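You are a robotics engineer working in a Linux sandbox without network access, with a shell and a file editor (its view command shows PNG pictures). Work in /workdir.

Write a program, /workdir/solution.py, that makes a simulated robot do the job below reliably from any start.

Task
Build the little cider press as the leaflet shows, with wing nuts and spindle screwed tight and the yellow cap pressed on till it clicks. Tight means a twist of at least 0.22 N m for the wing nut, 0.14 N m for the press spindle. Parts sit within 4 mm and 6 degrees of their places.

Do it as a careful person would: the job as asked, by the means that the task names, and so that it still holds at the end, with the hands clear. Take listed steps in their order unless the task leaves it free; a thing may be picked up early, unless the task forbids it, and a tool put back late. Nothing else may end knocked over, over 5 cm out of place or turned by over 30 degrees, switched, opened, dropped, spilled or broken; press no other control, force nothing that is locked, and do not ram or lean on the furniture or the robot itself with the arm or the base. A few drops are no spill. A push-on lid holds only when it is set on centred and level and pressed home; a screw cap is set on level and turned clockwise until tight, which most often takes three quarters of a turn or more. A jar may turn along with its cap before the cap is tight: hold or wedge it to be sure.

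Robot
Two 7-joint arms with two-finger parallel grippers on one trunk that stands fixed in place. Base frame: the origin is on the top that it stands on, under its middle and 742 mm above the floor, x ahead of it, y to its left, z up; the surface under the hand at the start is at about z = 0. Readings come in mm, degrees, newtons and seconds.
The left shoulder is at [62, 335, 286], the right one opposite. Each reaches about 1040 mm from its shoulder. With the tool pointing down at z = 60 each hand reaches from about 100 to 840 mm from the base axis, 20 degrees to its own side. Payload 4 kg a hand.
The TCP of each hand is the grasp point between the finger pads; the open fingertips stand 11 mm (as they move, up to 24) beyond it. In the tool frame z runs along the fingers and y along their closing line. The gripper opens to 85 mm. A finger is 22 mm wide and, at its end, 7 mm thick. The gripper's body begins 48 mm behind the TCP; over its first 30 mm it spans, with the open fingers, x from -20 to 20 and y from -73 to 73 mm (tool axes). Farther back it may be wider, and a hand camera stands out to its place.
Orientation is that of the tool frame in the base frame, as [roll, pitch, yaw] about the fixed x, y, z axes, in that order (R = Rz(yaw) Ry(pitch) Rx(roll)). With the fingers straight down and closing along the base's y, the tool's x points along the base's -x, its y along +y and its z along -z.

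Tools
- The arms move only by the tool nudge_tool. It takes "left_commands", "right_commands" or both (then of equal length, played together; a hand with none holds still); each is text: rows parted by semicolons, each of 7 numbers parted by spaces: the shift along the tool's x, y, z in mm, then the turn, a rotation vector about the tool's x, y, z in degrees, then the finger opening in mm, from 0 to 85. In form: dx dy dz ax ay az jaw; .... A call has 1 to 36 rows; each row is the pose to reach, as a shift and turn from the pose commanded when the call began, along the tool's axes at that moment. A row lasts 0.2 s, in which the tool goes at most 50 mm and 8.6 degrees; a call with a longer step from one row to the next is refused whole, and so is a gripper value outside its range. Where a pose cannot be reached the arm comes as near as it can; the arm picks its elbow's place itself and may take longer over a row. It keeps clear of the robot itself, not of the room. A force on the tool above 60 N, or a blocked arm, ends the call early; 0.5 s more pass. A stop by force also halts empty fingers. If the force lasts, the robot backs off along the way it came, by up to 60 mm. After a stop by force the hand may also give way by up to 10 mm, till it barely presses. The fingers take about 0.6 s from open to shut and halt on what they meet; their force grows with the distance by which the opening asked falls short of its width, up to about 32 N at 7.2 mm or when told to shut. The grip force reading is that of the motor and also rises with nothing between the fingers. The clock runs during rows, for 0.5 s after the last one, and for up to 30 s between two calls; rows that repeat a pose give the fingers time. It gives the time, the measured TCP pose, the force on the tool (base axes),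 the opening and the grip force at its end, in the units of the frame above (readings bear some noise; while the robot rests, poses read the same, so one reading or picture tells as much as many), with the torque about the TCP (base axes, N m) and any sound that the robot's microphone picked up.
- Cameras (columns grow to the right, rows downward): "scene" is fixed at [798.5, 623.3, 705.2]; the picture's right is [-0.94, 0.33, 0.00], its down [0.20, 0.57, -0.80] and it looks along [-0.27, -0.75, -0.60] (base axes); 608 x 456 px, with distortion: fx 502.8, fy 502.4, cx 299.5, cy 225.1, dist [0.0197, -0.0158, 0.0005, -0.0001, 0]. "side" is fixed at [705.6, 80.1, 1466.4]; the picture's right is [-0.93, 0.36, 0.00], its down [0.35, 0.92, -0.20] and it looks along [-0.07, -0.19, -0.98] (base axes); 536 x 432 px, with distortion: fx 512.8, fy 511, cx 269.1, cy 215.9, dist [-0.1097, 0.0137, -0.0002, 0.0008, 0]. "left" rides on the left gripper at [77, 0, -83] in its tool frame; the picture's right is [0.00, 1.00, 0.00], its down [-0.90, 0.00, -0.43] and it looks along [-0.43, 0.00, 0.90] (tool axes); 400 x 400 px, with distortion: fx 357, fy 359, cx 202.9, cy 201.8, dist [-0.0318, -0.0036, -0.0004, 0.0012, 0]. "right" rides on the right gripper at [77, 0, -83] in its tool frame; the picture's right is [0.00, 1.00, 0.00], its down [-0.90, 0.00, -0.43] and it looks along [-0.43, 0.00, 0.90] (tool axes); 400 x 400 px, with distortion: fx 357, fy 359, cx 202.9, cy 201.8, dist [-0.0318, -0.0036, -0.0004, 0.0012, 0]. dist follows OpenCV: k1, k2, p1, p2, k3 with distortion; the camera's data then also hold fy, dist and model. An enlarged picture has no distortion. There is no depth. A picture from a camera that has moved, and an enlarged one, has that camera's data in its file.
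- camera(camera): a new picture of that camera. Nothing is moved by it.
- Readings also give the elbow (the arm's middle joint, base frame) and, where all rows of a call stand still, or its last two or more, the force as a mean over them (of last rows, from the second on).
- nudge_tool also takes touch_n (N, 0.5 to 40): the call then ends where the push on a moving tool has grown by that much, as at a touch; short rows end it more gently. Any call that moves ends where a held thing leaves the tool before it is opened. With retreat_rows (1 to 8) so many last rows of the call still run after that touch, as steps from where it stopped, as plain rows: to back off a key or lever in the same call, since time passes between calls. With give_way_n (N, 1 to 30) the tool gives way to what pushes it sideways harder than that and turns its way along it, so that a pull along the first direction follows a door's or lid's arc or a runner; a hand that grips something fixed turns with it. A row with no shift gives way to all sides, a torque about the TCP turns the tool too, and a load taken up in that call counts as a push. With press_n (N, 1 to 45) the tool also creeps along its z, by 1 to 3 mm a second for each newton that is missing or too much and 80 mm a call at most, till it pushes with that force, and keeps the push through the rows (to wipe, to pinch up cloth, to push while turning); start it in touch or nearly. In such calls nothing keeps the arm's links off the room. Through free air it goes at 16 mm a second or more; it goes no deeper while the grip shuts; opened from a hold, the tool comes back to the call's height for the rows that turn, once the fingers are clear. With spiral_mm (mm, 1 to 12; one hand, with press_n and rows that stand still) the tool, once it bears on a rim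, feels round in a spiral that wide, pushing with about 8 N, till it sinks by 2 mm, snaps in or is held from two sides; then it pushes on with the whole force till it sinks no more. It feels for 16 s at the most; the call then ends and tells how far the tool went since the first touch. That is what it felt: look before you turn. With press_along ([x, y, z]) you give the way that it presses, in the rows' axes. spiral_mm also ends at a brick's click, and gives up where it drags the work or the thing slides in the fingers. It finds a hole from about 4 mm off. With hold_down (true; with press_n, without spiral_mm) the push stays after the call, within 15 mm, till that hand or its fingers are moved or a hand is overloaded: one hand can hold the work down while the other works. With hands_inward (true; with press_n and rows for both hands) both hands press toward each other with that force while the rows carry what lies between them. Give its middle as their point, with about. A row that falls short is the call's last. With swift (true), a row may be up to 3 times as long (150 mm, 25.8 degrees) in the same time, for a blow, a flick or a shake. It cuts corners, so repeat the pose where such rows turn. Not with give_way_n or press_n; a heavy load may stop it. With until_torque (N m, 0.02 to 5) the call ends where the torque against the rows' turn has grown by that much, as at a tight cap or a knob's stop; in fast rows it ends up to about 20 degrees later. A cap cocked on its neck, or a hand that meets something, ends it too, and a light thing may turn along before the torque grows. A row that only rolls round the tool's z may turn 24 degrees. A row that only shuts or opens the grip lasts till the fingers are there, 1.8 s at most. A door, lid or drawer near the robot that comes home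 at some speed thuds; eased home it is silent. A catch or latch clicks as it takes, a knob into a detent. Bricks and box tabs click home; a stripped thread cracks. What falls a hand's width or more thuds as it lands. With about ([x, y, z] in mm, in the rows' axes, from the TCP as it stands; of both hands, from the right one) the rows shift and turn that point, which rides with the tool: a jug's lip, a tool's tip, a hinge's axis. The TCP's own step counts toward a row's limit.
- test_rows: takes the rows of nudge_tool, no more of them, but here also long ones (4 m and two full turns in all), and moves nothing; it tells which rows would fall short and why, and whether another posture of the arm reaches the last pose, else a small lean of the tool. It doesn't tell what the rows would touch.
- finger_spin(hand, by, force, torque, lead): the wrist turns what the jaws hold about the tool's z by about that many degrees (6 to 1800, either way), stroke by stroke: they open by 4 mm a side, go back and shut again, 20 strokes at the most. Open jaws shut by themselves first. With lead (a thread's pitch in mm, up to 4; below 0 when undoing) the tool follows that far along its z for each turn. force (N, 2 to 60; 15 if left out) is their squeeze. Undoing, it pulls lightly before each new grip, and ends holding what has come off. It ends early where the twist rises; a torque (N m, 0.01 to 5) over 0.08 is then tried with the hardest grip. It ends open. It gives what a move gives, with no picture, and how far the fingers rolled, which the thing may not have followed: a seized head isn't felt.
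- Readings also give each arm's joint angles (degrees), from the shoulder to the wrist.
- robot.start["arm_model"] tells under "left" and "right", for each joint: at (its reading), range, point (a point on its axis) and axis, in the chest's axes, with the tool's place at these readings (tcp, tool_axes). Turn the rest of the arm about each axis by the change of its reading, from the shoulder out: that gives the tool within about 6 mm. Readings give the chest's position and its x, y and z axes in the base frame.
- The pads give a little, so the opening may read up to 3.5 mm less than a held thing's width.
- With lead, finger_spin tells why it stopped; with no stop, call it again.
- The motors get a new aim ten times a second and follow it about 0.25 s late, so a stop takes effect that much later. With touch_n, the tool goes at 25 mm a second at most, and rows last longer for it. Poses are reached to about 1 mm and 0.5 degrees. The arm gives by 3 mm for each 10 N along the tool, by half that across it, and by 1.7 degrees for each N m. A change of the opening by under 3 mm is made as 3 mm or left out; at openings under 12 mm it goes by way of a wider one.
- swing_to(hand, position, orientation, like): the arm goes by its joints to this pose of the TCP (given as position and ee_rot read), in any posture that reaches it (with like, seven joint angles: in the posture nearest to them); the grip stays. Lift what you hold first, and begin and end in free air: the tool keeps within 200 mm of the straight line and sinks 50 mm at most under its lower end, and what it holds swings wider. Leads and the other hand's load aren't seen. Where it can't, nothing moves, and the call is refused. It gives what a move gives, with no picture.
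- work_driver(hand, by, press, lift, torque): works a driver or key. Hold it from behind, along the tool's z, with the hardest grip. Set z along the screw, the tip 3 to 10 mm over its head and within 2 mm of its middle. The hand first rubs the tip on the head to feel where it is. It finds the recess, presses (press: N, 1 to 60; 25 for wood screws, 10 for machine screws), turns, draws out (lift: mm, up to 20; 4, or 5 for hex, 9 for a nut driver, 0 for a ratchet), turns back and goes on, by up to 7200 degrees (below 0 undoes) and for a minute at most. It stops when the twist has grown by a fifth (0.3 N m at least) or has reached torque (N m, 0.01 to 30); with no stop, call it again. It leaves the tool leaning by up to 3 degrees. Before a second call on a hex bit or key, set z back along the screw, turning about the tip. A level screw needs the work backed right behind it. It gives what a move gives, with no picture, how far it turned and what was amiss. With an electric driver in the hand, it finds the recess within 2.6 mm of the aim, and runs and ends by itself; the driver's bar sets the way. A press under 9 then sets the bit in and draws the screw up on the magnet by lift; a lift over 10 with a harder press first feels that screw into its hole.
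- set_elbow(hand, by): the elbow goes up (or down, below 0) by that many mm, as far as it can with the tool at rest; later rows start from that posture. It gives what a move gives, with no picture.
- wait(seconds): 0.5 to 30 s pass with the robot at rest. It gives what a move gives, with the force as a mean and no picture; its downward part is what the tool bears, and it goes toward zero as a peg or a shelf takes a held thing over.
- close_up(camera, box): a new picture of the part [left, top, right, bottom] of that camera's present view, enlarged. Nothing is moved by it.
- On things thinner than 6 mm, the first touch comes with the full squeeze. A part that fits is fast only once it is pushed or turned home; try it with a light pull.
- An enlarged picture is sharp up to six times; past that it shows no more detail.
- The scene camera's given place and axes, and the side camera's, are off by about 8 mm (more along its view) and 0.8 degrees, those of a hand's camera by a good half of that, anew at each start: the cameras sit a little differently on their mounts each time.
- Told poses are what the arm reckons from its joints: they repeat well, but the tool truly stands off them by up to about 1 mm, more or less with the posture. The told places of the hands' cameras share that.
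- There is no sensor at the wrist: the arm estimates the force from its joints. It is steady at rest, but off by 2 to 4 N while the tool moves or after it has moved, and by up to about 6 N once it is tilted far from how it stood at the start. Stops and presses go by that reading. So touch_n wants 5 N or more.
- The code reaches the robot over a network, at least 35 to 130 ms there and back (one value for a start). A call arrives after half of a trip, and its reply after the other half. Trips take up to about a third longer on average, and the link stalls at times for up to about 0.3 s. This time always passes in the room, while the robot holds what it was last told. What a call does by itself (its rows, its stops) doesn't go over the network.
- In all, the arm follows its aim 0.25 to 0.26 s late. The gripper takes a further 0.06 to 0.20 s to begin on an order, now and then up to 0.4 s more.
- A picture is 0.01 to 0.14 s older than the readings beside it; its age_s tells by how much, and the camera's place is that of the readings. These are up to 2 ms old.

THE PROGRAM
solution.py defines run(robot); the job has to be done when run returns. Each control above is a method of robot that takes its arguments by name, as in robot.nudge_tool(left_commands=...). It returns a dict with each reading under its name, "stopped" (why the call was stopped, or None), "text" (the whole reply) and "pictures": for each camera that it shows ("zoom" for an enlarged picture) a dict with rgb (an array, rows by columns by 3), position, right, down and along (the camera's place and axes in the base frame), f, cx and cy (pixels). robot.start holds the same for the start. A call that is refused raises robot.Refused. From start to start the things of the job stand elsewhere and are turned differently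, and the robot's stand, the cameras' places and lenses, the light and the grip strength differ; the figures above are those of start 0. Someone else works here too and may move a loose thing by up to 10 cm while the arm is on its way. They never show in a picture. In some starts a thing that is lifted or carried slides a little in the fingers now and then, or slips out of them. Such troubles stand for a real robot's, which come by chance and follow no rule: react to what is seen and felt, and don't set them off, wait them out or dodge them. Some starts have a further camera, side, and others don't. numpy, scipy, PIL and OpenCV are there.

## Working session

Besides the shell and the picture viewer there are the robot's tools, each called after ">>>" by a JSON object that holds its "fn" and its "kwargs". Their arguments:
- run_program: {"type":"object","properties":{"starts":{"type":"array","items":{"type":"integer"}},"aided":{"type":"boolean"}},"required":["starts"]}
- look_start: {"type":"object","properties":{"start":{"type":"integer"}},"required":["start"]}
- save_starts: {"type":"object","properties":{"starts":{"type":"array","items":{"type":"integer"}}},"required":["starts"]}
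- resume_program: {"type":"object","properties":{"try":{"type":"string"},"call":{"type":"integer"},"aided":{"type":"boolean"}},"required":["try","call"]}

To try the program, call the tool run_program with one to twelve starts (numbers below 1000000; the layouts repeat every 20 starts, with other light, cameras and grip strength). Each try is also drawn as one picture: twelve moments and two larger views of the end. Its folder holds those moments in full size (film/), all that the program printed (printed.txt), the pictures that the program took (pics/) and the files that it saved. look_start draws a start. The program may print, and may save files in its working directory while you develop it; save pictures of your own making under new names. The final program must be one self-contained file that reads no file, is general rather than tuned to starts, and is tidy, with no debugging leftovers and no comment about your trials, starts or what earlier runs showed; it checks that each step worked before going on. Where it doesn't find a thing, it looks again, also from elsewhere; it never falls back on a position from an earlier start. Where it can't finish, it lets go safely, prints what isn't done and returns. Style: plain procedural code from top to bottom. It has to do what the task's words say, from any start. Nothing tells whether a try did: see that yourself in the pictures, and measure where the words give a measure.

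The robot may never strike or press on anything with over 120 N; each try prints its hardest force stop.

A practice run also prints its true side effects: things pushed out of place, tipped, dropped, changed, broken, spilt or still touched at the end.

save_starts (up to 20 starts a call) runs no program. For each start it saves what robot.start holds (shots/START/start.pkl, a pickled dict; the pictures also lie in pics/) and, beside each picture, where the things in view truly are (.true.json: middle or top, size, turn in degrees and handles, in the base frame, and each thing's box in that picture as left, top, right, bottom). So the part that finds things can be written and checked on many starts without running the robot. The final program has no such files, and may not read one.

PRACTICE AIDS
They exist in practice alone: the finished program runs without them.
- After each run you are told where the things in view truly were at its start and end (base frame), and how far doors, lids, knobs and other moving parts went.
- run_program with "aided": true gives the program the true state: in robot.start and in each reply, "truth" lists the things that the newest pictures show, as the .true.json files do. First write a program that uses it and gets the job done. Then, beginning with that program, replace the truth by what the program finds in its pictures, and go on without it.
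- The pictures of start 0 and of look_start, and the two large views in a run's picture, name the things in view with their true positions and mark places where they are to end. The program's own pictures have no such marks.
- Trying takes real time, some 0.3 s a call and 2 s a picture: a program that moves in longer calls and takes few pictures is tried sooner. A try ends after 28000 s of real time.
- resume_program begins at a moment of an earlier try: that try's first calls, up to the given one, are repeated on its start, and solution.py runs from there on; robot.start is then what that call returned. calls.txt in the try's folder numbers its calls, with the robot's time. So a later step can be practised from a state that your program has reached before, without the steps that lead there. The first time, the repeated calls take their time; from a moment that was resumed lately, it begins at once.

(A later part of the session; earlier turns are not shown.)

```bash
cd /workdir; cut -c1-330 runs/021_start0/log.txt | sed -n '3,200p'
```

```text
  88  128.9 spot beam v[17, 18, 19, 20, 21, 22, 23, 24] 0.95[615, -145, 22, 0] 0.42[615, -253, 22, 0] 0.39[615, -38, 22, 0] 0.28[624, -360, 22, 0] 
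  88  128.9 spot hoop v[17, 18, 19, 20, 21, 22, 23, 24] 0.92[430, -435, 23, 0] 0.31[444, -423, 23, 0] 0.29[484, -137, 24, 0]x 0.28[484, -118, 23, 0]x 
  88  128.9 spot handle v[17, 18, 19, 20, 21, 22, 23, 24] 0.56[515, 115, 19, 0] 0.21[411, 16, 19, 0]x 0.21[413, 153, 19, 0] 0.16[650, -559, 19, 0] 
  88  128.9 spot plate v[17, 18, 19, 20, 21, 22, 23, 24] 0.66[409, 85, 41, 0] 0.24[431, -436, 41, 0] 0.18[423, 89, 41, 0] 0.15[548, -398, 41, 0] 
  88  128.9 spot stave v[17, 18, 19, 20, 21, 22, 23, 24] 0.59[560, -392, 65, 0] 0.58[559, -438, 65, 0] 0.53[627, -438, 65, 0] 0.52[626, -392, 65, 0] 0.48[559, -346, 65, 0] 0.44[559, -530, 64, 0] 0.29[627, -348, 64, 0] 0.28[562, -517, 64, 0] 0.25[559, -484, 64, 0] 0.24[621, -404, 65, 0] 0.23[719, -461, 64, 0] 0.23[562, -358, 64, 
  88  128.9 spot spindle v[17, 18, 19, 20, 21, 22, 23, 24] 0.46[605, 55, 60, 0] 0.30[570, -441, 60, 0]x 0.25[610, -260, 60, 0]x 0.22[611, -34, 60, 0]x 
  88  128.9 spot block v[17, 18, 19, 20, 21, 22, 23, 24] 0.83[395, 220, 40, 0] 0.29[561, -503, 40, 0]x 0.27[560, -396, 40, 0]x 0.26[560, -461, 40, 0]x 
  88  128.9 spot nut v[17, 18, 19, 20, 21, 22, 23, 24] 0.32[605, 130, 23, 0] 0.19[513, 49, 23, 0]x 0.17[605, 205, 23, 0] 0.13[565, -424, 23, 0]x 0.13[459, -23, 23, 0]x 
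  88  128.9 spot cap v[17, 18, 19, 20, 21, 22, 23, 24] 0.77[515, 245, 21, 0] 0.55[609, -21, 20, 0]x 0.47[606, 209, 21, 0] 0.38[605, 129, 20, 0]x 
 103  165.9 stave views [25, 26, 27, 28, 29]
 103  165.9 ===== stave real 190
 103  165.9 plan stave 20 goals right w30/46 grip [  0.   -0.  116.6 -90.    0.  180. ] tool [ 559.5 -391.7  128.6  -88.5    0.   180. ] joints [22.7, 44.1, 64.7, 72.5, -33.1, 85.8, -87.7] 
 106  169.9 inspect right stave [ 558.9 -391.5   12.     0.2    0.    -0. ] d [-0.6  0.2 -0.  -0.   0.  -1.3] v[30] q0.88 0.88 0.43 
 110  173.5 inspect right stave [ 558.7 -391.2   12.     0.1    0.    -0. ] d [-0.2  0.3 -0.  -0.   0.  -0.1] v[31] q0.83 0.83 0.24 
 116  184.5 measure_hold right stave w 30.0 d [ 0.  -0.1 -0.2 -0.3  0.2 -0. ] free [-0.8 -0.1  0.8 -0.4  1.  -0.1] v[32] q0.86 0.86 0.83 0.86 0.87 0.63 
 118  187.6   send feel<insert right 7 [ 455.1  -84.9  154.7   89.8    0.  -179.9] e [-0.4 -0.2 -2.8  0.1 -0.1  0.1] F [ 0.6 -3.1  3.7] T [ 0.3   0.44 -0.04] w 30.0   [38.5, 30.2, 10.4, 96.2, -6.5, 54.2, 64.1]
 118  187.6 let_go stave in press frame [-59.4  -0.4  37.8 -90.1  -0.4   0.2]
 119  189.2   send set_jaw<let_go right 2 [454.9 -85.  154.6  89.8  -0.1 180. ] e [-0.5 -0.4 -2.7 -0.   0.   0.1] F [ 1.9 -2.3 -1.7] T [ 0.36  0.38 -0.03] w 38.9   [38.5, 30.1, 10.3, 96.4, -6.5, 54.1, 64.0]
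 122  191.4 locate right stave [ 0.2  0.2  0.1  0.1 -0.  -0.3] v[33] q0.90 0.90 0.90 
 125  199.9 swing {'hand': 'right', 'position': [440.081, -490.1530000000001, 405.17400000000004], 'orientation': [180, 0, -22.29819497087044], 'like': [-22.311762486492093, 15, 0, 75, 0, 90, 0]} time_s: 199.9
left_position: [440.0, 489.9, 336.0]
left_ee_rot: [-179.9, -0.2, 22.3]
left_contact_force: [-0.6, -1.8, 1.0]
left_ft_torque: [0.23, -0.07, -0.1]
left_width: 85.1
left_grasp_force: 0.1
le [-22.1, 13.7, 1.3, 72.5, -0.2, 94.0, 1.0]
 125  199.9 ===== stave real 237
 125  199.9 plan stave 18 goals right w30/46 grip [  0.   -0.  116.6 -90.    0.  180. ] tool [ 559.5 -437.6  128.6  -89.8    0.   180. ] joints [-22.1, 13.7, 1.3, 72.5, -0.2, 94.0, 1.0] 
 128  204.5 inspect right stave [ 558.7 -437.6   12.     0.1   -0.    -0. ] d [-0.7  0.  -0.  -0.  -0.  -0.1] v[34] q0.90 0.90 0.43 
 132  208.0 inspect right stave [ 558.6 -437.4   12.     0.1   -0.    -0. ] d [-0.1  0.2  0.  -0.  -0.   0. ] v[35] q0.80 0.80 0.23 
 135  216.3 FORCED DROP stave [ 474. -250.  275.] thud
 135  216.3 ## Trying again: forced drop.
 135  216.3 ===== stave real 257
 147  234.1 spot stave v[36, 37, 38, 39] 0.23[559, -349, 65, 0] 0.20[609, -356, 65, 0] 0.16[416, -266, 65, 0]x 0.15[469, -269, 65, 0]x 0.15[570, -367, 64, 0] 0.15[432, -269, 65, 0]x 0.13[397, -382, 64, 0] 0.12[455, -269, 65, 0]x 0.11[572, -355, 65, 0] 0.11[512, -265, 64, 0]x 0.10[544, -365, 65, 0] 0.09[500, -267, 65, 0]x 0.08[42
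 147  234.1 spot stave v[36, 37, 38, 39] 0.52[572, -255, 19, 91] 0.27[450, -156, 66, 87] 0.25[537, -231, 59, 45]x 0.25[574, -271, 236, 79]x 0.24[575, -130, 63, 46] 0.22[569, -142, 79, 47] 0.22[374, -330, 26, 88]x 0.19[559, -382, 74, 40]x 0.19[409, -161, 68, 77]x 0.17[580, -116, 48, 48]x 0.16[584, -259, 232, 61]x 0.15[610, -221, 
 156  278.3 pin_down stave [ 575.8 -253.7   16.5] [ -6.6 -14.5  89.8] possible False v[40, 41, 42] q0.54 0.55 0.54 0.49 0.43 
 165  294.6 pin_down stave [ 453.1 -144.3   52.6] [-179.5   -3.1   87.4] possible False v[43, 44, 45] q0.13 0.45 0.63 0.39 0.23 
 165  294.6 search stave [ 474. -250.  275.] -> None cpu 62
 165  294.6 plan stave 18 goals right w30/46 grip [ -0.    0.  116.6 -90.    0.  180. ] tool [ 626.7 -438.1  128.6  -90.6    0.  -180. ] joints [28.2, 24.8, 1.5, 98.2, 5.1, 59.9, -119.6] 
 168  301.8 inspect right stave [ 626.9 -437.3   12.    -0.1   -0.    -0. ] d [ 0.2  0.7 -0.  -0.  -0.   0.4] v[46] q0.94 0.94 0.43 
 172  305.7 inspect right stave [ 627.1 -437.1   12.    -0.    -0.    -0. ] d [ 0.2  0.3  0.  -0.  -0.   0.1] v[47] q0.81 0.81 0.43 
 178  317.1 measure_hold right stave w 30.0 d [ 0.6  0.1  0.1  0.  -0.8 -0.1] free [ 3.1  0.  -3.6 -0.1 -1.2 -0.2] v[48] q0.87 0.89 0.80 0.55 0.75 0.88 
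 180  320.3   send feel<insert right 6 [ 455.3 -205.3  155.1   89.7    0.   179.9] e [-0.   0.6 -2.8 -0.1 -0.   0.1] F [ 1.7 -1.3 -0.4] T [0.13 0.4  0.09] w 30.0 stopped in row 6 (right hand): touch  
 180  320.3 let_go stave in press frame [ 59.9   0.9  37.8 -90.3   0.1  -0.8]
 184  323.7 locate right stave [ 0.  -0.   1.1 -0.1 -0.4 -0.1] v[49] q0.74 0.75 0.73 
 184  323.7 ===== stave real 442
 184  323.7 plan stave 16 goals right w30/46 grip [  0.    0.  116.6 -90.    0.  180. ] tool [ 626.2 -391.8  128.6  -87.1    0.   180. ] joints [-11.4, 25.9, -40.7, 100.2, 19.0, 61.0, 53.9] 
 188  332.0 inspect right stave [ 626.7 -391.6   12.    -0.2    0.    -0. ] d [ 0.6  0.1 -0.  -0.   0.  -3.1] v[50] q0.90 0.90 0.34 
 192  335.6 inspect right stave [ 626.6 -391.2   12.    -0.     0.    -0. ] d [-0.1  0.4 -0.  -0.   0.   0.2] v[51] q0.95 0.95 0.30 
 195  341.1 FORCED DROP stave [ 483. -187.  214.] thud
 195  341.1 ## Trying again: forced drop.
 195  341.1 ===== stave real 465
 207  357.7 spot stave v[52, 53, 54, 55] 0.10[566, -52, 65, 0] 0.08[559, -288, 64, 0] 0.07[427, -242, 64, 0]x 0.06[553, -67, 65, 0]x 0.05[476, -249, 64, 0]x 0.04[458, -266, 65, 0]x 0.04[471, -237, 65, 0]x 0.04[608, -276, 65, 0]x 0.04[499, -252, 65, 0]x 0.03[566, -70, 64, 0] 0.03[519, -296, 64, 0] 0.02[537, -262, 64, 0]x 0.02[522
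 207  357.7 spot stave v[52, 53, 54, 55] 0.67[593, -247, 35, 89] 0.41[612, -84, 36, 75]x 0.41[562, -93, 251, 76]x 0.38[614, -219, 27, 91]x 0.34[596, -263, 25, 90]x 0.32[524, -75, 269, 15]x 0.30[590, -235, 22, 89]x 0.27[604, -177, 44, 79] 0.27[574, -320, 118, 9]x 0.24[396, -74, 38, 64]x 0.23[555, -65, 56, 48]x 0.19[458, -160, 110
 216  402.5 pin_down stave [ 592.4 -246.8   38.2] [104.3  -0.4  90.2] possible True v[56, 57, 58] q0.68 0.68 0.40 0.38 0.17 
 216  402.5 search stave [ 483. -187.  214.] -> [ 643.3 -233.9   38.   104.3   -0.4  -89.8] cpu 55
 216  402.5 plan stave 16 goals None 
 216  402.5 plan stave 48 goals right w30/46 grip [  0.   21.1 112.1 -90.  -80.  180. ] tool [ 650.2 -232.2   59.1   14.4   10.2 -179.6] joints [27.2, 41.9, 29.1, 77.4, -14.5, 67.3, -104.0] 
 220  411.9 inspect right stave [ 541.2 -259.7   38.3  104.3   -0.4   90.2] d [ 0.2 -0.  -0.3 -0.  -0.  -0. ] v[59] q0.88 0.44 0.88 
 224  415.4 inspect right stave [ 540.8 -259.9   38.3  104.2   -0.4   90.2] d [-0.2 -0.  -0.5 -0.  -0.1 -0. ] v[60] q0.83 0.43 0.00 
 226  418.0 ## Trying again: the stave needs another grip.
 228  424.5   send feel<set_down right 12 [616.7 165.   61.9 -90.1  10.3 179.9] e [ -6.   -1.7 -34.   -0.1  -0.3   0. ] F [ 2.1 -1.3  0.7] T [0.23 0.44 0.07] w 30.0 stopped in row 7 (right hand): touch  
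 228  424.5 let_go stave in press frame [-422.6  161.6   41.1   90.     0.1   90.3]
 230  426.7 ===== stave real 619
 244  451.8 spot stave v[61, 62, 63, 64] 0.12[516, 270, 65, 0] 0.11[520, 102, 65, 0]x 0.10[537, 269, 64, 0] 0.10[731, 205, 64, 0] 0.08[524, 115, 64, 0]x 0.08[549, 270, 64, 0] 0.07[619, 223, 65, 0] 0.07[679, 92, 64, 0] 0.06[701, 325, 65, 0] 0.06[732, 230, 64, 0] 0.06[567, 91, 64, 0] 0.06[700, 220, 64, 0] 0.05[594, 269, 64, 0] 
 244  451.8 spot stave v[61, 62, 63, 64] 0.28[744, 94, 48, 92] 0.27[495, 269, 8, 90]x 0.25[529, 90, 54, 48]x 0.24[478, 268, 10, 88]x 0.22[641, 221, 25, 88]x 0.20[591, 269, 10, 91]x 0.19[537, 145, 58, 46]x 0.17[724, 137, 56, 60] 0.16[741, 108, 58, 81] 0.15[574, 180, 75, 47] 0.15[515, 213, 70, 74]x 0.15[492, 242, 30, 75]x 0.14[629
 253  480.0 pin_down stave [753.9  84.3  85.2] [-159.   -31.6   14.4] possible True v[65, 66, 67] q-0.04 -0.03 -0.02 -0.06 0.04 
 253  480.0 search stave [617. 225.  41.] -> None cpu 16
 253  480.0 plan stave 16 goals right w30/46 grip [  0.    0.  116.6 -90.    0.  180. ] tool [ 559.5 -345.6  128.6  -90.2    0.  -180. ] joints [-14.3, 13.7, 11.4, 85.7, -2.8, 80.8, 3.4] 
 257  491.2 inspect right stave [ 558.8 -345.5   12.    -0.1    0.    -0. ] d [-0.7  0.1 -0.  -0.   0.   0.1] v[68] q0.90 0.90 0.27 
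 261  494.8 inspect right stave [ 558.8 -345.    12.    -0.2    0.    -0. ] d [ 0.   0.4 -0.  -0.   0.  -0.1] v[69] q0.88 0.88 0.16 
 266  503.0 measure_hold right stave w 30.0 d [ 0.3 -0.2 -0.1 -0.5 -0.7  0. ] free [ 2.5 -0.3 -3.2 -0.6 -1.   0.1] v[70] q0.93 0.94 0.67 0.94 0.93 0.67 
 268  505.3 let_go stave in press frame [-48.3 -35.8  51.7 126.1  -0.3  -0.7]
 272  508.9 locate right stave [-0.2  0.1  0.6  0.1  0.1  0. ] v[71] q0.91 0.91 0.91 
 272  508.9 ===== stave real 707
 272  508.9 plan stave 14 goals right w30/46 grip [ -0.    0.  116.6 -90.    0.  180. ] tool [ 559.  -529.9  128.6  -90.4    0.  -180. ] joints [37.7, 21.0, 6.6, 97.2, -2.7, 62.2, -84.3] 
 275  514.5 inspect right stave [ 558.7 -529.6   12.     0.1    0.    -0. ] d [-0.3  0.3 -0.  -0.   0.   0.5] v[72] q0.94 0.94 0.27 
 279  518.2 inspect right stave [ 558.7 -529.1   12.     0.2    0.    -0. ] d [ 0.   0.4 -0.  -0.   0.   0.1] v[73] q0.92 0.92 0.29 
 282  525.1 FORCED DROP stave [ 466. -305.  240.] thud
 282  525.1 ## Trying again: forced drop.
 282  525.1 ===== stave real 722
 294  544.1 spot stave v[74, 75, 76, 77] 0.19[443, -240, 65, 0]x 0.17[478, -245, 65, 0]x 0.16[456, -243, 65, 0]x 0.14[558, -195, 64, 0] 0.13[558, -422, 64, 0] 0.09[431, -242, 65, 0]x 0.09[480, -278, 64, 0]x 0.08[601, -294, 65, 0] 0.07[449, -279, 64, 0]x 0.06[598, -283, 64, 0]x 0.06[528, -432, 65, 0] 0.05[570, -224, 65, 0] 0.05[4
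 294  544.1 spot stave v[74, 75, 76, 77] 0.70[574, -254, 17, 90] 0.55[559, -393, 28, 89]x 0.44[559, -437, 26, 85]x 0.42[558, -408, 28, 83]x 0.39[595, -436, 23, 92]x 0.34[489, -291, 42, 71] 0.32[559, -375, 29, 93]x 0.29[499, -296, 45, 71] 0.20[593, -412, 28, 94]x 0.20[363, -227, 19, 89]x 0.20[520, -254, 69, 66]x 0.17[374, -332, 3
 303  570.6 pin_down stave [ 574.3 -253.7   17.7] [174.    1.6  90.2] possible True v[78, 79, 80] q0.72 0.45 0.49 0.45 0.21 
 303  570.6 search stave [ 466. -305.  240.] -> [ 579.8 -201.5   17.5  174.     1.6  -89.8] cpu 14
 303  570.6 plan stave 14 goals right w30/46 grip [  -0.2  -21.6  117.6  -90.    56.  -180. ] tool [ 567.1 -318.3   39.5   85.1  -33.8  178. ] joints [-14.6, 39.7, -40.3, 78.3, 19.6, 72.0, 98.6] 
 306  577.5 inspect right stave [ 580.3 -201.4   17.5  173.8    1.6  -89.8] d [-0.5  0.  -0.2 -0.   0.2 -0. ] v[81] q0.70 0.61 0.37 
 307  578.4   send fetch<mount right 1 [ 569.5 -335.8   55.3   84.1  -33.9  176.6] e [ -5.7   4.7 -12.1  -1.9   0.1   0.7] F [ -2.6 -15.7  11.7] T [ 0.69 -0.26 -0.65] w 47.3   [-44.1, 57.2, -40.9, 93.4, -0.7, 41.0, 101.4]
 308  579.6   send feel<fetch right 6 [ 569.6 -335.    53.7   83.5  -34.3  175.8] e [ -5.9   4.7 -20.9  -3.    0.4   1.2] F [ 1.1 -2.3 -1.3] T [ 0.61  0.24 -0.23] w 46.5 stopped in row 3 (right hand): touch  
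 310  580.7 inspect right stave [ 580.  -201.2   17.6  173.8    1.6  -89.8] d [ 0.3 -0.  -0.1 -0.   0.  -0. ] v[82] q0.72 0.72 0.40 
 311  581.9   send set_jaw<let_go right 2 [ 569.7 -335.1   53.8   83.6  -34.3  176. ] e [-0.6  0.4  0.1 -2.8  0.4  1.1] F [ 0.9 -2.7 -1.2] T [ 0.53  0.29 -0.12] w 46.5   [-44.7, 57.3, -41.3, 94.3, -0.9, 39.4, 101.4]
 312  583.0   send let_go<let_go right 2 [ 565.6 -352.    79.3   83.8  -34.1  175.9] e [-0.7 -1.1 -0.2 -2.7  0.2  0.9] F [ 1.2 -0.6 -2.4] T [0.35 0.33 0.05] w 46.5   [-46.9, 54.8, -42.2, 93.3, -1.2, 43.6, 101.7]
 312  583.0 ## Trying again: the stave was not gripped.
 312  583.0 ===== stave real 786
 324  600.8 spot stave v[83, 84, 85, 86] 0.33[627, -336, 64, 0] 0.17[440, -249, 64, 0]x 0.10[708, -216, 64, 0] 0.09[710, -298, 65, 0] 0.09[442, -348, 65, 0] 0.07[552, -384, 65, 0] 0.06[589, -334, 65, 0] 0.05[609, -359, 65, 0] 0.05[652, -331, 64, 0] 0.05[639, -373, 65, 0] 0.04[592, -284, 65, 0] 0.04[532, -262, 64, 0]x 0.04[606, -
 333  616.1 pin_down stave [ 627.7 -338.2   65.1] [-0.1 -0.6 -2.2] possible True v[87, 88, 89] q0.54 0.15 -0.03 0.18 0.14 
 333  616.1 search stave [ 574. -254.   18.] -> [ 627.7 -338.2   12.    -0.1    0.     0. ] cpu 3
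 333  616.1 plan stave 14 goals right w30/46 grip [  0.    0.  116.6 -90.    0.  180. ] tool [ 627.7 -338.2  128.6  -90.1    0.   180. ] joints [-22.3, 48.6, -41.9, 65.7, 25.1, 77.3, 99.7] 
 337  627.2 inspect right stave [ 627.  -336.    12.     0.1   -0.    -0. ] d [-0.7  2.1  0.  -0.  -0.   0.3] v[90] q0.53 0.53 0.42 
 341  630.9 inspect right stave [ 626.8 -336.1   12.    -2.7    0.    -0. ] d [-0.2 -0.   0.  -0.   0.  -2.9] v[91] q0.43 0.35 0.46 
 347  641.7 measure_hold right stave w 30.0 d [ 2.8 -0.1 -0.8 -0.4 -6.4 -0.2] free [ 2.8 -0.1 -0.8 -0.4 -6.4 -0.2] v[92] q0.62 0.98 0.84 0.95 0.91 0.83 
 350  644.0 measure_hold right stave w 30.0 d [ 0.2  0.  -0.1 -0.  -0.2 -0. ] free [ 0.6 -0.  -0.8 -0.1 -0.2 -0.1] v[93] q0.97 0.97 0.97 0.97 0.80 0.97 
 352  646.3 let_go stave in press frame [  48.3  -35.6   51.6 -126.1   -0.    -0. ]
 356  649.8 locate right stave [0.1 0.1 0.7 0.  0.2 0. ] v[94] q0.86 0.86 0.86 
 357  653.3 ## Not done: staves, hoop, plate, block, beam, wing nuts, spindle, handle, cap.
 357  653.3 end real 848
```

View /workdir/runs/021_start0/film.png

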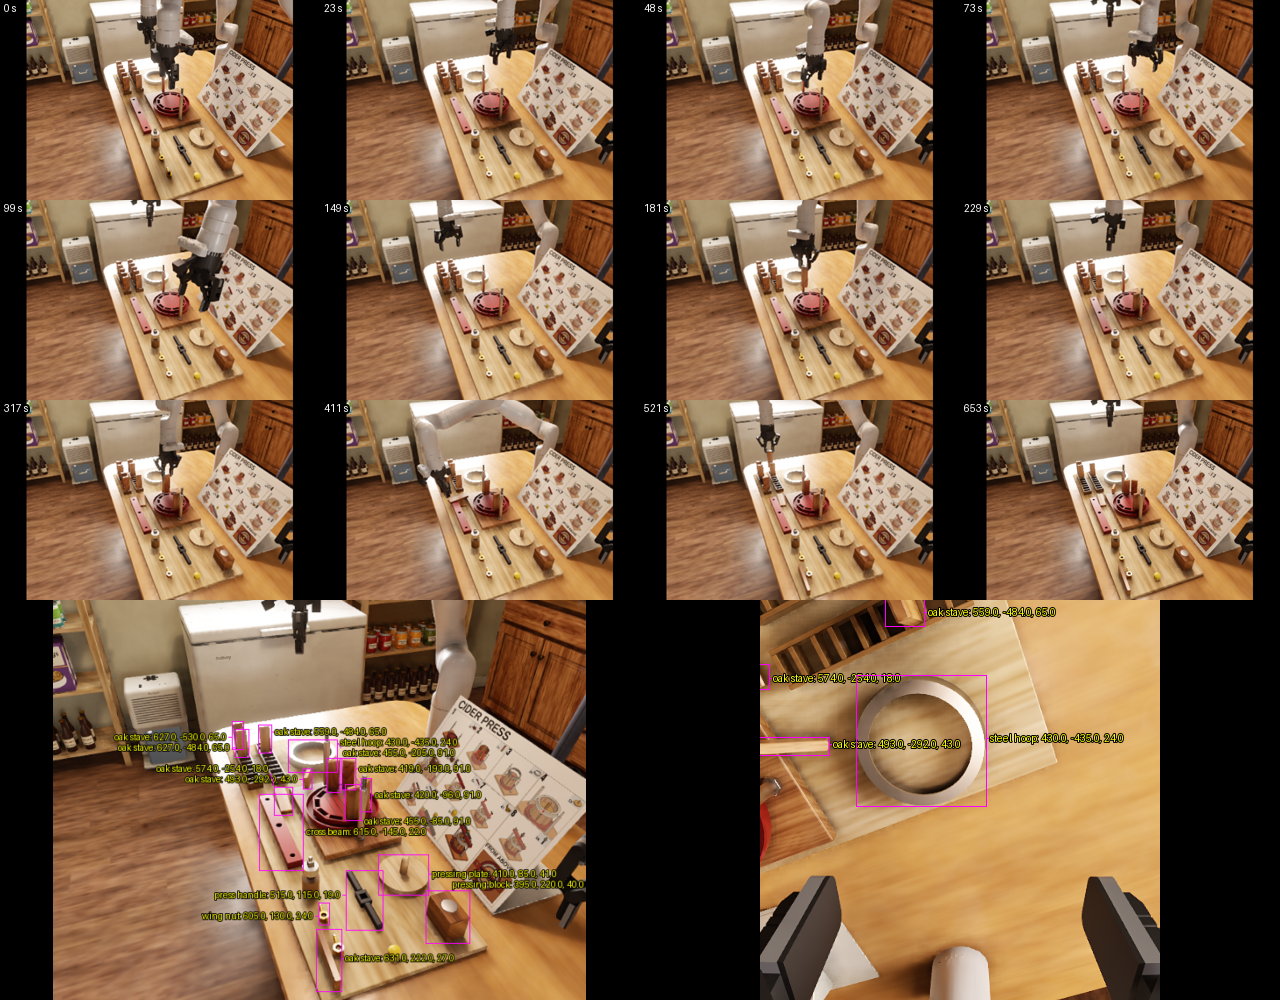

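```bash
cd /workdir; cut -c1-260 runs/021_start2/log.txt | sed -n '12,200p' | grep -v "inspect right stave.*12\.  .*q0.[789]\|swing\|^left\|^le\|===="
```

```text
 103  170.6 stave views [25, 26, 27, 28, 29]
 103  170.6 plan stave 20 goals right w30/46 grip [   0.     0.   116.6  -90.     0.  -180. ] tool [ 576.9 -387.8  128.6  -91.5    0.   180. ] joints [-3.6, 27.6, 6.6, 80.5, 2.5, 74.2, -113.9] 
 112  181.1   send lift<fetch right 3 [ 577.  -386.1  183.8  -90.5    0.1 -179.8] e [-0.4  0.2 -0.2  0.2 -0.1  0.2] F [0.5 0.4 1.5] T [-0.04  0.17 -0.11] w 26.9   
 113  181.8   send travel<insert right 21 [ 577.5 -386.3  191.1  -90.5    0.1 -179.7] e [-74.9 276.9  61.    0.3   0.3 131.8] F [0.6 2.3 1.9] T [-0.38 -0.01  0.15] w 0.0 EXC  
 113  181.8 ## Trying again: the stave slipped out of the fingers.
 125  199.4 spot stave v[32, 33, 34, 35] 0.63[509, -433, 64, 0] 0.55[509, -387, 64, 0] 0.54[509, -341, 65, 0] 0.52[577, -294, 64, 0] 0.50[577, -341, 64, 0] 0.48[509, -479, 64, 0] 0.41[509, -294, 64, 0] 0.35[578, -477, 64, 0] 0.29[510, -467, 64, 0] 0.21[574, -4
 134  215.3 pin_down stave [ 508.4 -432.8   65.7] [-0.   0.4  0.3] possible True v[36, 37, 38] q0.58 0.21 0.38 0.29 0.34 
 134  215.3 search stave [ 578. -386.  126.] -> [ 508.4 -432.8   12.    -0.     0.     0. ] cpu 3
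 134  215.3 plan stave 20 goals right w30/46 grip [  0.   -0.  116.6 -90.    0.  180. ] tool [ 508.4 -432.8  128.6  -90.     0.   180. ] joints [-2.9, 28.7, 12.4, 91.4, -0.6, 63.0, -113.0] 
 144  230.3 FORCED DROP stave [ 476. -310.  188.] None
 144  230.3 ## Trying again: forced drop.
 156  248.5 spot stave v[41, 42, 43, 44] 0.56[509, -295, 64, 0] 0.51[508, -387, 64, 0] 0.35[566, -442, 64, 0] 0.32[509, -332, 64, 0] 0.22[581, -396, 65, 0] 0.21[570, -411, 65, 0] 0.19[574, -430, 64, 0] 0.18[577, -298, 64, 0] 0.16[574, -310, 65, 0] 0.14[519, -4
 165  264.6 pin_down stave [ 508.5 -295.1   65.9] [0.3 0.  0. ] possible True v[45, 46, 47] q0.59 0.13 0.12 0.04 0.22 
 165  264.6 search stave [ 476. -310.  188.] -> [ 508.5 -295.1   12.     0.3    0.     0. ] cpu 4
 165  264.6 plan stave 20 goals right w30/46 grip [ -0.    0.  116.6  90.    0.  180. ] tool [ 508.5 -295.1  128.6   90.3    0.  -180. ] joints [15.6, 27.5, 13.8, 93.6, -1.2, 62.0, -112.4] 
 178  287.2 measure_hold right stave w 30.0 d [-0.1  0.2 -0.5 -0.1 -0.5  0.1] free [ 0.5  0.2 -1.4 -0.1 -0.7  0.3] v[50] q0.77 0.77 0.77 0.75 0.77 0.77 
 180  290.6   send feel<insert right 6 [405.5 -34.4 154.9  89.6   0.2 180. ] e [-0.2  0.7 -2.5  0.  -0.1  0.1] F [-0.1  0.1  1.7] T [-0.26  0.14  0.27] w 30.0 stopped in row 6 (right hand): touch  
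 180  290.6 let_go stave in press frame [-59.6   0.7  37.5  89.9   0.1   0.3]
 184  294.1 locate right stave [ 0.1 -0.1  1.2  0.   0.1 -0.1] v[51] q0.82 0.82 0.81 
 187  301.2 plan stave 18 goals right w30/46 grip [  0.    0.  116.6 -90.    0.  180. ] tool [ 509.8 -386.7  128.6  -94.4    0.  -180. ] joints [-22.5, 13.7, 0.8, 72.8, -0.3, 93.7, 1.1] 
 197  319.2 FORCED DROP stave [ 416. -181.  274.] thud
 197  319.2 ## Trying again: forced drop.
 209  337.2 spot stave v[54, 55, 56, 57] 0.13[546, -317, 64, 0] 0.12[528, -48, 65, 0] 0.11[364, -211, 64, 0]x 0.09[531, -299, 64, 0] 0.09[428, -193, 65, 0]x 0.09[365, -240, 65, 0]x 0.08[518, -313, 65, 0] 0.08[382, -213, 64, 0]x 0.07[546, -289, 65, 0] 0.06[494,
 209  337.2 spot stave v[54, 55, 56, 57] 0.68[492, -256, 35, 88]x 0.27[503, -251, 28, 85]x 0.24[552, -52, 50, 71]x 0.23[323, -280, 27, 89]x 0.20[547, -63, 65, 77]x 0.19[516, -316, 130, 11] 0.18[536, -165, 234, 86]x 0.18[521, -119, 153, 62]x 0.18[330, -45, 101,
 209  337.2 search stave [ 416. -181.  274.] -> None cpu 54
 209  337.2 plan stave 18 goals right w30/46 grip [  0.    0.  116.6  90.    0.  180. ] tool [ 509.3 -294.7  128.6   91.8    0.   180. ] joints [21.2, 10.9, 1.7, 94.2, 5.7, 77.0, -112.6] 
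 213  376.1 inspect right stave None d None v[58] q0.12 0.18 0.13 
 213  376.1 ## Trying again: the stave is not where it was seen.
 225  393.4 spot stave v[59, 60, 61, 62] 0.52[577, -341, 64, 0] 0.51[577, -295, 64, 0] 0.25[605, -405, 65, 0] 0.23[577, -423, 64, 0] 0.20[589, -420, 65, 0] 0.18[506, -332, 64, 0] 0.12[590, -332, 65, 0] 0.10[419, -214, 64, 0]x 0.07[621, -388, 65, 0] 0.07[574, -
 234  409.7 pin_down stave [ 576.2 -341.4   65.2] [179.8  -0.3   0.4] possible True v[63, 64, 65] q0.55 0.11 0.08 0.08 0.09 
 234  409.7 search stave [ 509. -295.   64.] -> [ 576.2 -341.4   12.   179.8    0.     0. ] cpu 4
 234  409.7 plan stave 18 goals right w30/46 grip [  0.    0.  116.6  90.    0.  180. ] tool [ 576.2 -341.4  128.6  -90.2    0.  -180. ] joints [-28.9, 42.6, -46.8, 79.9, 25.2, 71.3, 95.9] 
 248  436.9 measure_hold right stave w 30.0 d [ 0.4  0.5 -0.4  0.1 -1.   0.1] free [ 1.8  0.6 -2.4  0.1 -1.3  0.2] v[68] q0.73 0.75 0.66 0.74 0.64 0.74 
 251  441.0 let_go stave in press frame [59.8  0.6 37.4 90.  -0.1 -0. ]
 255  444.9 locate right stave [ 0.1  0.   0.2  0.1 -0.1  0.1] v[69] q0.75 0.75 0.75 
 255  444.9 plan stave 16 goals right w30/46 grip [  0.    0.  116.6 -90.    0.  180. ] tool [ 509.6 -340.9  128.6  -88.8    0.   180. ] joints [4.0, 20.9, -31.6, 104.9, 13.5, 58.4, 48.6] 
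 259  453.5 inspect right stave [ 509.2 -331.6   12.    -1.7    0.    -0. ] d [-0.2  9.2  0.  -0.   0.  -2.9] v[70] q0.41 0.57 0.41 
 259  453.5 ## Trying again: the stave has shifted.
 259  453.5 plan stave 16 goals right w30/46 grip [ -0.    0.  116.6  90.    0.  180. ] tool [ 509.2 -331.6  128.6   88.3    0.  -180. ] joints [7.3, 26.2, 12.9, 97.1, -6.8, 57.3, -80.8] 
 263  461.9 inspect right stave [ 509.3 -331.8   12.    -0.3    0.    -0. ] d [ 0.1 -0.1  0.  -0.   0.   1.4] v[71] q0.57 0.56 0.21 
 267  465.7 inspect right stave [ 509.4 -332.3   12.    -0.     0.    -0. ] d [ 0.1 -0.5  0.  -0.   0.   0.2] v[72] q0.49 0.49 0.11 
 270  472.3 FORCED DROP stave [ 435. -183.  273.] thud
 270  472.3 ## Trying again: forced drop.
 282  491.5 spot stave v[73, 74, 75, 76] 0.15[566, -305, 65, 0] 0.12[385, -210, 65, 0]x 0.07[552, -307, 65, 0] 0.07[387, -317, 65, 0] 0.07[361, -212, 65, 0]x 0.07[530, -50, 65, 0] 0.06[569, -293, 65, 0] 0.06[536, -298, 64, 0] 0.06[373, -215, 64, 0]x 0.06[378, 
 282  491.5 spot stave v[73, 74, 75, 76] 0.61[492, -257, 37, 90] 0.48[496, -185, 37, 65] 0.41[554, -166, 232, 90]x 0.30[553, -177, 248, 65]x 0.27[511, -253, 27, 89]x 0.21[334, -145, 236, 75]x 0.17[440, -285, 255, 31]x 0.17[412, -55, 94, 27]x 0.14[484, -275, 25
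 291  536.3 pin_down stave [ 492.1 -255.9   39.6] [20.2 -0.1 88.6] possible True v[77, 78, 79] q0.66 0.66 0.46 0.26 0.27 
 291  536.3 search stave [ 435. -183.  273.] -> [ 474.  -206.6   38.3   20.2   -0.1   88.6] cpu 55
 291  536.3 plan stave 16 goals right w30/46 grip [   0.    15.1  119.7  -90.   -32.  -180. ] tool [ 515.2 -318.6   56.4  -69.7   56.6 -179.9] joints [24.9, 28.6, 19.3, 98.9, -4.3, 56.2, -109.8] 
 292  542.8   send travel<fetch right 18 [ 535.9 -361.2  123.2  -69.9   46.  -178. ] e [-29.9  -4.8 -27.9   2.   10.6  -0.1] F [1.2 0.2 3.1] T [-0.41  0.04  0.15] w 46.3 stopped in row 18 (right hand): the force on the tool passed its limit at 74 N (the readin
 292  542.8 ## Trying again: the right hand was stopped in row 18 (right hand): the force on the tool passed its limit at 74 N (the readings are from after the stop); the commanded pose is now the measured one.
 293  546.5   send travel<search right 15 [ 486.3 -311.   267.4 -104.2   -3.8  179. ] e [ 4.1 -2.4 -2.4 -1.  -2.2 -0.4] F [0.3 1.4 1.9] T [-0.18  0.02  0.05] w 85.2  {'stops so far': '1, the hardest at 74 N'} [16.0, 19.8, 15.7, 90.4, -1.9, 72.5, -104.8]
 294  547.3   send travel<search right 1 [ 485.1 -306.8  264.6 -104.8   -6.2 -180. ] e [ 0.1 -0.2 -0.  -0.   0.2  0.2] F [0.1 0.8 1.6] T [-0.14  0.08  0.15] w 85.2  {'stops so far': '1, the hardest at 74 N'} 
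 297  551.8   send travel<search right 13 [ 539.1 -276.1  264.6  -29.6   -6.1  179.6] e [-0.1  0.3 -0.1 -0.4  0.1  0. ] F [1.9 0.4 1.3] T [-0.31  0.41  0.  ] w 85.2  {'stops so far': '1, the hardest at 74 N'} 
 300  556.4   send travel<search right 14 [ 519.6 -212.8  264.1   50.3   -5.8 -179.9] e [-0.3 -0.4  0.4  0.1 -0.2  0.1] F [1.2 0.2 0.3] T [-0.17  0.01  0.15] w 85.2  {'stops so far': '1, the hardest at 74 N'} 
 303  560.9   send travel<search right 13 [ 457.5 -218.3  264.2  125.3   -6.1  179.9] e [-0.4 -0.5  0.3 -0.1  0.1  0.1] F [1.2 0.8 0.8] T [-0.08  0.23  0.19] w 85.2  {'stops so far': '1, the hardest at 74 N'} 
 305  562.0 spot stave v[80, 81, 82, 83] 0.40[576, -294, 65, 0] 0.16[382, -192, 64, 0]x 0.12[575, -324, 64, 0]x 0.11[599, -341, 64, 0] 0.11[567, -275, 65, 0] 0.10[554, -278, 64, 0] 0.07[580, -306, 64, 0] 0.07[459, -190, 64, 0]x 0.06[530, -290, 65, 0] 0.06[594,
 306  565.7   send travel<search right 7 [ 566.2 -286.7  190.3  119.6   -6.2 -179.7] e [ 0.1  0.3  0.6  0.3  0.2 -0.1] F [0.3 1.5 1.5] T [-0.16  0.14 -0.03] w 85.2  {'stops so far': '1, the hardest at 74 N'} 
 309  571.3   send travel<search right 19 [ 587.  -287.5  191.5    4.6   -6.1  179.9] e [ 0.2 -0.3 -0.6 -0.1  0.1 -0.1] F [1.  1.4 1.3] T [-0.03  0.32 -0.11] w 85.2  {'stops so far': '1, the hardest at 74 N'} 
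 312  577.0   send travel<search right 19 [ 577.2 -306.2  190.3 -110.5   -6.  -179.9] e [-0.2  0.3  0.5  0.1  0.   0. ] F [ 0.4  2.3 -0.1] T [-0.27  0.03  0.  ] w 85.2  {'stops so far': '1, the hardest at 74 N'} 
 314  578.1 pin_down stave [ 576.7 -294.6   65.7] [-179.9   -0.1   -0.2] possible True v[84, 85, 86] q0.59 0.35 0.25 0.19 0.17 
 314  578.1 search stave [ 492. -256.   40.] -> [ 576.7 -294.6   12.  -179.9    0.     0. ] cpu 3
 314  578.1 plan stave 16 goals right w30/46 grip [  0.    0.  116.6 -90.    0.  180. ] tool [ 576.7 -294.6  128.6   90.1    0.   180. ] joints [23.8, 37.7, 31.7, 79.7, -13.9, 69.4, -102.6] 
 315  585.2   send travel<fetch right 21 [ 577.1 -299.1  185.8   23.4   -2.1  180. ] e [-0.   0.6  0.2 -0.   0.1 -0.1] F [0.2 0.8 1.4] T [-0.11  0.04 -0.08] w 46.3  {'stops so far': '1, the hardest at 74 N'} 
 316  588.1   send travel<fetch right 11 [ 576.5 -294.5  184.    90.1   -0.1  180. ] e [ 0.1 -0.2 -0.4 -0.   0.1  0. ] F [0.1 1.  0.3] T [-0.24  0.2   0.01] w 46.3  {'stops so far': '1, the hardest at 74 N'} 
 319  590.2   send fetch<mount right 1 [ 576.  -295.8  149.2   90.    -0.1  180. ] e [-0.1 -0.4 -0.6  0.   0.1 -0. ] F [1.  1.4 1.9] T [-0.17  0.14  0.08] w 46.3  {'stops so far': '1, the hardest at 74 N'} 
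 320  591.8   send feel<fetch right 5 [ 575.7 -296.1  128.5   90.    -0.1 -179.9] e [-0.4 -0.7  0.1  0.1  0.1 -0. ] F [0.8 2.3 1. ] T [-0.32  0.19  0.13] w 46.3  {'stops so far': '1, the hardest at 74 N'} 
 323  594.5   send set_jaw<fetch right 2 [ 575.7 -296.   128.7   90.    -0.1  180. ] e [-0.3 -0.7 -0.1  0.   0.1 -0. ] F [0.8 2.3 1.1] T [-0.31  0.17  0.14] w 30.0  {'stops so far': '1, the hardest at 74 N'} 
 324  595.7   send lift<fetch right 3 [ 576.  -295.5  183.7   90.    -0.1  180. ] e [ 0.2 -0.4 -0.1  0.   0.1 -0. ] F [0. 0. 1.] T [-0.07  0.02 -0.1 ] w 30.0  {'stops so far': '1, the hardest at 74 N'} 
 325  600.6   send travel<insert right 21 [389.7 -70.  276.9 -40.2   0.1 179.9] e [ 0.5 -0.5 -0.2 -0.1 -0.1 -0.2] F [0.7 2.  1.4] T [-0.18  0.06  0.21] w 30.0  {'stops so far': '1, the hardest at 74 N'} 
 326  602.0   send travel<insert right 4 [368.9 -47.  186.5 -54.2  -0.1 180. ] e [ 0.3  0.7  0.2 -0.   0.1  0.1] F [-0.4  1.8  2.1] T [-0.28  0.22  0.12] w 30.0  {'stops so far': '1, the hardest at 74 N'} 
 328  603.1 measure_hold right stave w 30.0 d [ 0.1  0.2 -0.3  0.5 -0.7 -0.1] free [ 1.1  0.4 -1.8  0.6 -0.9 -0.1] v[89] q0.90 0.91 0.90 0.76 0.71 0.61 
 329  604.3   send insert<insert right 1 [ 369.2  -46.4  183.9  -54.2    0.5 -179.7] e [-0.1 -0.1  0.1 -0.2  0.2  0.1] F [0.7 1.5 2.1] T [-0.15  0.22  0.06] w 30.0  {'stops so far': '1, the hardest at 74 N'} 
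 330  605.1   send insert<insert right 1 [ 369.4  -46.   178.7  -54.2    0.5 -179.7] e [ 0.1  0.   0.3 -0.1  0.1  0.1] F [-0.3  1.4  1.2] T [-0.32  0.    0.16] w 30.0  {'stops so far': '1, the hardest at 74 N'} 
 331  606.3   send feel<insert right 3 [ 369.6  -45.9  168.2  -54.2    0.5 -179.6] e [ 0.2 -0.2 -0.2  0.   0.1  0.1] F [0.1 0.4 3. ] T [-0.09 -0.07  0.13] w 30.0  {'stops so far': '1, the hardest at 74 N'} 
 331  606.3 let_go stave in press frame [-48.8 -34.8  51.2 125.9   0.1  -0.2]
 332  607.6   send set_jaw<let_go right 2 [ 369.5  -46.   168.1  -54.2    0.5 -179.7] e [ 0.2 -0.  -0.1 -0.1  0.1  0.1] F [0.2 0.4 3.3] T [-0.08 -0.07  0.13] w 38.9  {'stops so far': '1, the hardest at 74 N'} 
 333  608.8   send let_go<let_go right 3 [ 368.9  -46.5  219.6  -54.2    0.5 -179.6] e [-0.3  0.4  0.2  0.   0.1  0.1] F [1.6 1.4 1.5] T [-0.15  0.32 -0.25] w 38.9  {'stops so far': '1, the hardest at 74 N'} 
 335  609.9 locate right stave [-0.1  0.   0.5 -0.1  0.2  0.1] v[90] q0.81 0.81 0.81 
 335  609.9 plan stave 14 goals right w30/46 grip [ -0.   -7.6 125.5 -90.   24.  180. ] tool [ 509.8 -486.3  137.5  -88.7   24.   180. ] joints [41.4, 19.8, -0.9, 99.3, -0.2, 60.5, -96.3] 
 336  615.1   send travel<fetch right 19 [ 510.4 -505.7  179.2  -88.7   24.   180. ] e [ 0.8 -0.2  0.4  0.   0.   0. ] F [1.9 0.8 1.2] T [-0.31  0.68  0.14] w 46.1  {'stops so far': '1, the hardest at 74 N'} 
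 339  617.2   send fetch<mount right 1 [ 510.2 -490.   147.7  -90.    24.1  179.8] e [-0.3 -0.3  0.4 -0.2 -0.1  0.1] F [1.8 1.4 2.5] T [-0.4   0.18  0.3 ] w 46.1  {'stops so far': '1, the hardest at 74 N'} 
 340  618.4   send feel<fetch right 3 [ 510.7 -485.4  136.7  -90.    24.1  179.8] e [-0.  -0.9  0.9 -0.2 -0.1  0.1] F [1.7 1.6 1.8] T [-0.32  0.16  0.1 ] w 46.1  {'stops so far': '1, the hardest at 74 N'} 
 343  621.1   send set_jaw<fetch right 2 [ 510.7 -485.8  137.   -90.    24.1  179.9] e [ 0.2 -0.9  0.4 -0.1 -0.1  0.1] F [1.7 1.5 1.9] T [-0.3   0.15  0.1 ] w 30.0  {'stops so far': '1, the hardest at 74 N'} 
 344  622.3   send lift<fetch right 3 [ 509.9 -485.5  192.   -90.    24.1  179.8] e [-0.  -0.1  0.6 -0.2 -0.1  0.1] F [2.6 1.5 0.9] T [-0.44  0.33  0.09] w 30.0  {'stops so far': '1, the hardest at 74 N'} 
 345  627.2   send travel<insert right 21 [ 392.5 -186.6  346.4   33.3   23.9  179.8] e [-0.2 -0.2  0.8 -0.2  0.1  0. ] F [-1.1  1.1  2.3] T [ 0.06 -0.39  0.25] w 30.0  {'stops so far': '1, the hardest at 74 N'} 
 346  629.2   send travel<insert right 7 [ 373.2 -136.6  195.1   53.8   24.   179.9] e [-0.2 -0.3 -0.  -0.1 -0.   0.1] F [-0.7  3.8  1.2] T [-0.52 -0.08  0.21] w 30.0  {'stops so far': '1, the hardest at 74 N'} 
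 348  630.3 measure_hold right stave w 30.0 d [ 0.6  0.2  0.4  0.2 -0.9 -0.1] free [ 1.6  0.3 -0.7  0.2 -1.4 -0.2] v[93] q0.91 0.93 0.93 0.90 0.66 0.66 
 349  631.5   send insert<insert right 1 [ 373.2 -136.5  191.2   53.8   25.  -179.9] e [-0.4 -0.5  0.4 -0.  -0.1  0.2] F [-1.2  3.   1.4] T [-0.31 -0.05  0.21] w 30.0  {'stops so far': '1, the hardest at 74 N'} 
 350  632.3   send insert<insert right 1 [ 374.3 -135.3  186.1   53.8   25.  -179.9] e [ 0.9 -0.1 -0.1 -0.  -0.   0.1] F [-1.1  1.3  1.8] T [-0.02 -0.05  0.35] w 30.0  {'stops so far': '1, the hardest at 74 N'} 
 351  633.7   send feel<insert right 4 [ 373.7 -135.8  169.5   53.8   25.  -179.9] e [ 0.4 -0.3  0.8 -0.  -0.   0.1] F [-2.2  0.9  2.2] T [ 0.15 -0.2   0.47] w 30.0  {'stops so far': '1, the hardest at 74 N'} 
 351  633.7 let_go stave in press frame [  48.2  -35.4   45.1 -126.2    0.1    0.1]
 352  635.0   send set_jaw<let_go right 2 [ 373.5 -135.8  170.1   53.8   25.  -179.9] e [ 0.1 -0.4  0.3 -0.  -0.   0.1] F [-1.9  1.4  2.1] T [-0.03 -0.2   0.3 ] w 38.9  {'stops so far': '1, the hardest at 74 N'} 
 353  636.0   send let_go<let_go right 2 [ 385.1 -120.8  210.4   53.9   24.9 -179.9] e [ 0.3 -0.  -0.  -0.1  0.1  0. ] F [-0.8  1.7  3. ] T [-0.18 -0.04  0.11] w 38.9  {'stops so far': '1, the hardest at 74 N'} 
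 355  637.1 locate right stave [ 0.  -0.   0.2 -0.1 -0.   0.2] v[94] q0.93 0.93 0.93 
 356  641.9   send travel<park right 18 [ 440.9 -490.5  334.4  -22.3    0.2 -179.7] e [ 1.   0.1  0.6  0.3 -0.2  0. ] F [0.2 1.  1.6] T [-0.08  0.03  0.25] w 85.2  {'stops so far': '1, the hardest at 74 N'} 
 356  641.9 ## Not done: staves, hoop, plate, block, beam, wing nuts, spindle, handle, cap.
 356  641.9 end real 798
```

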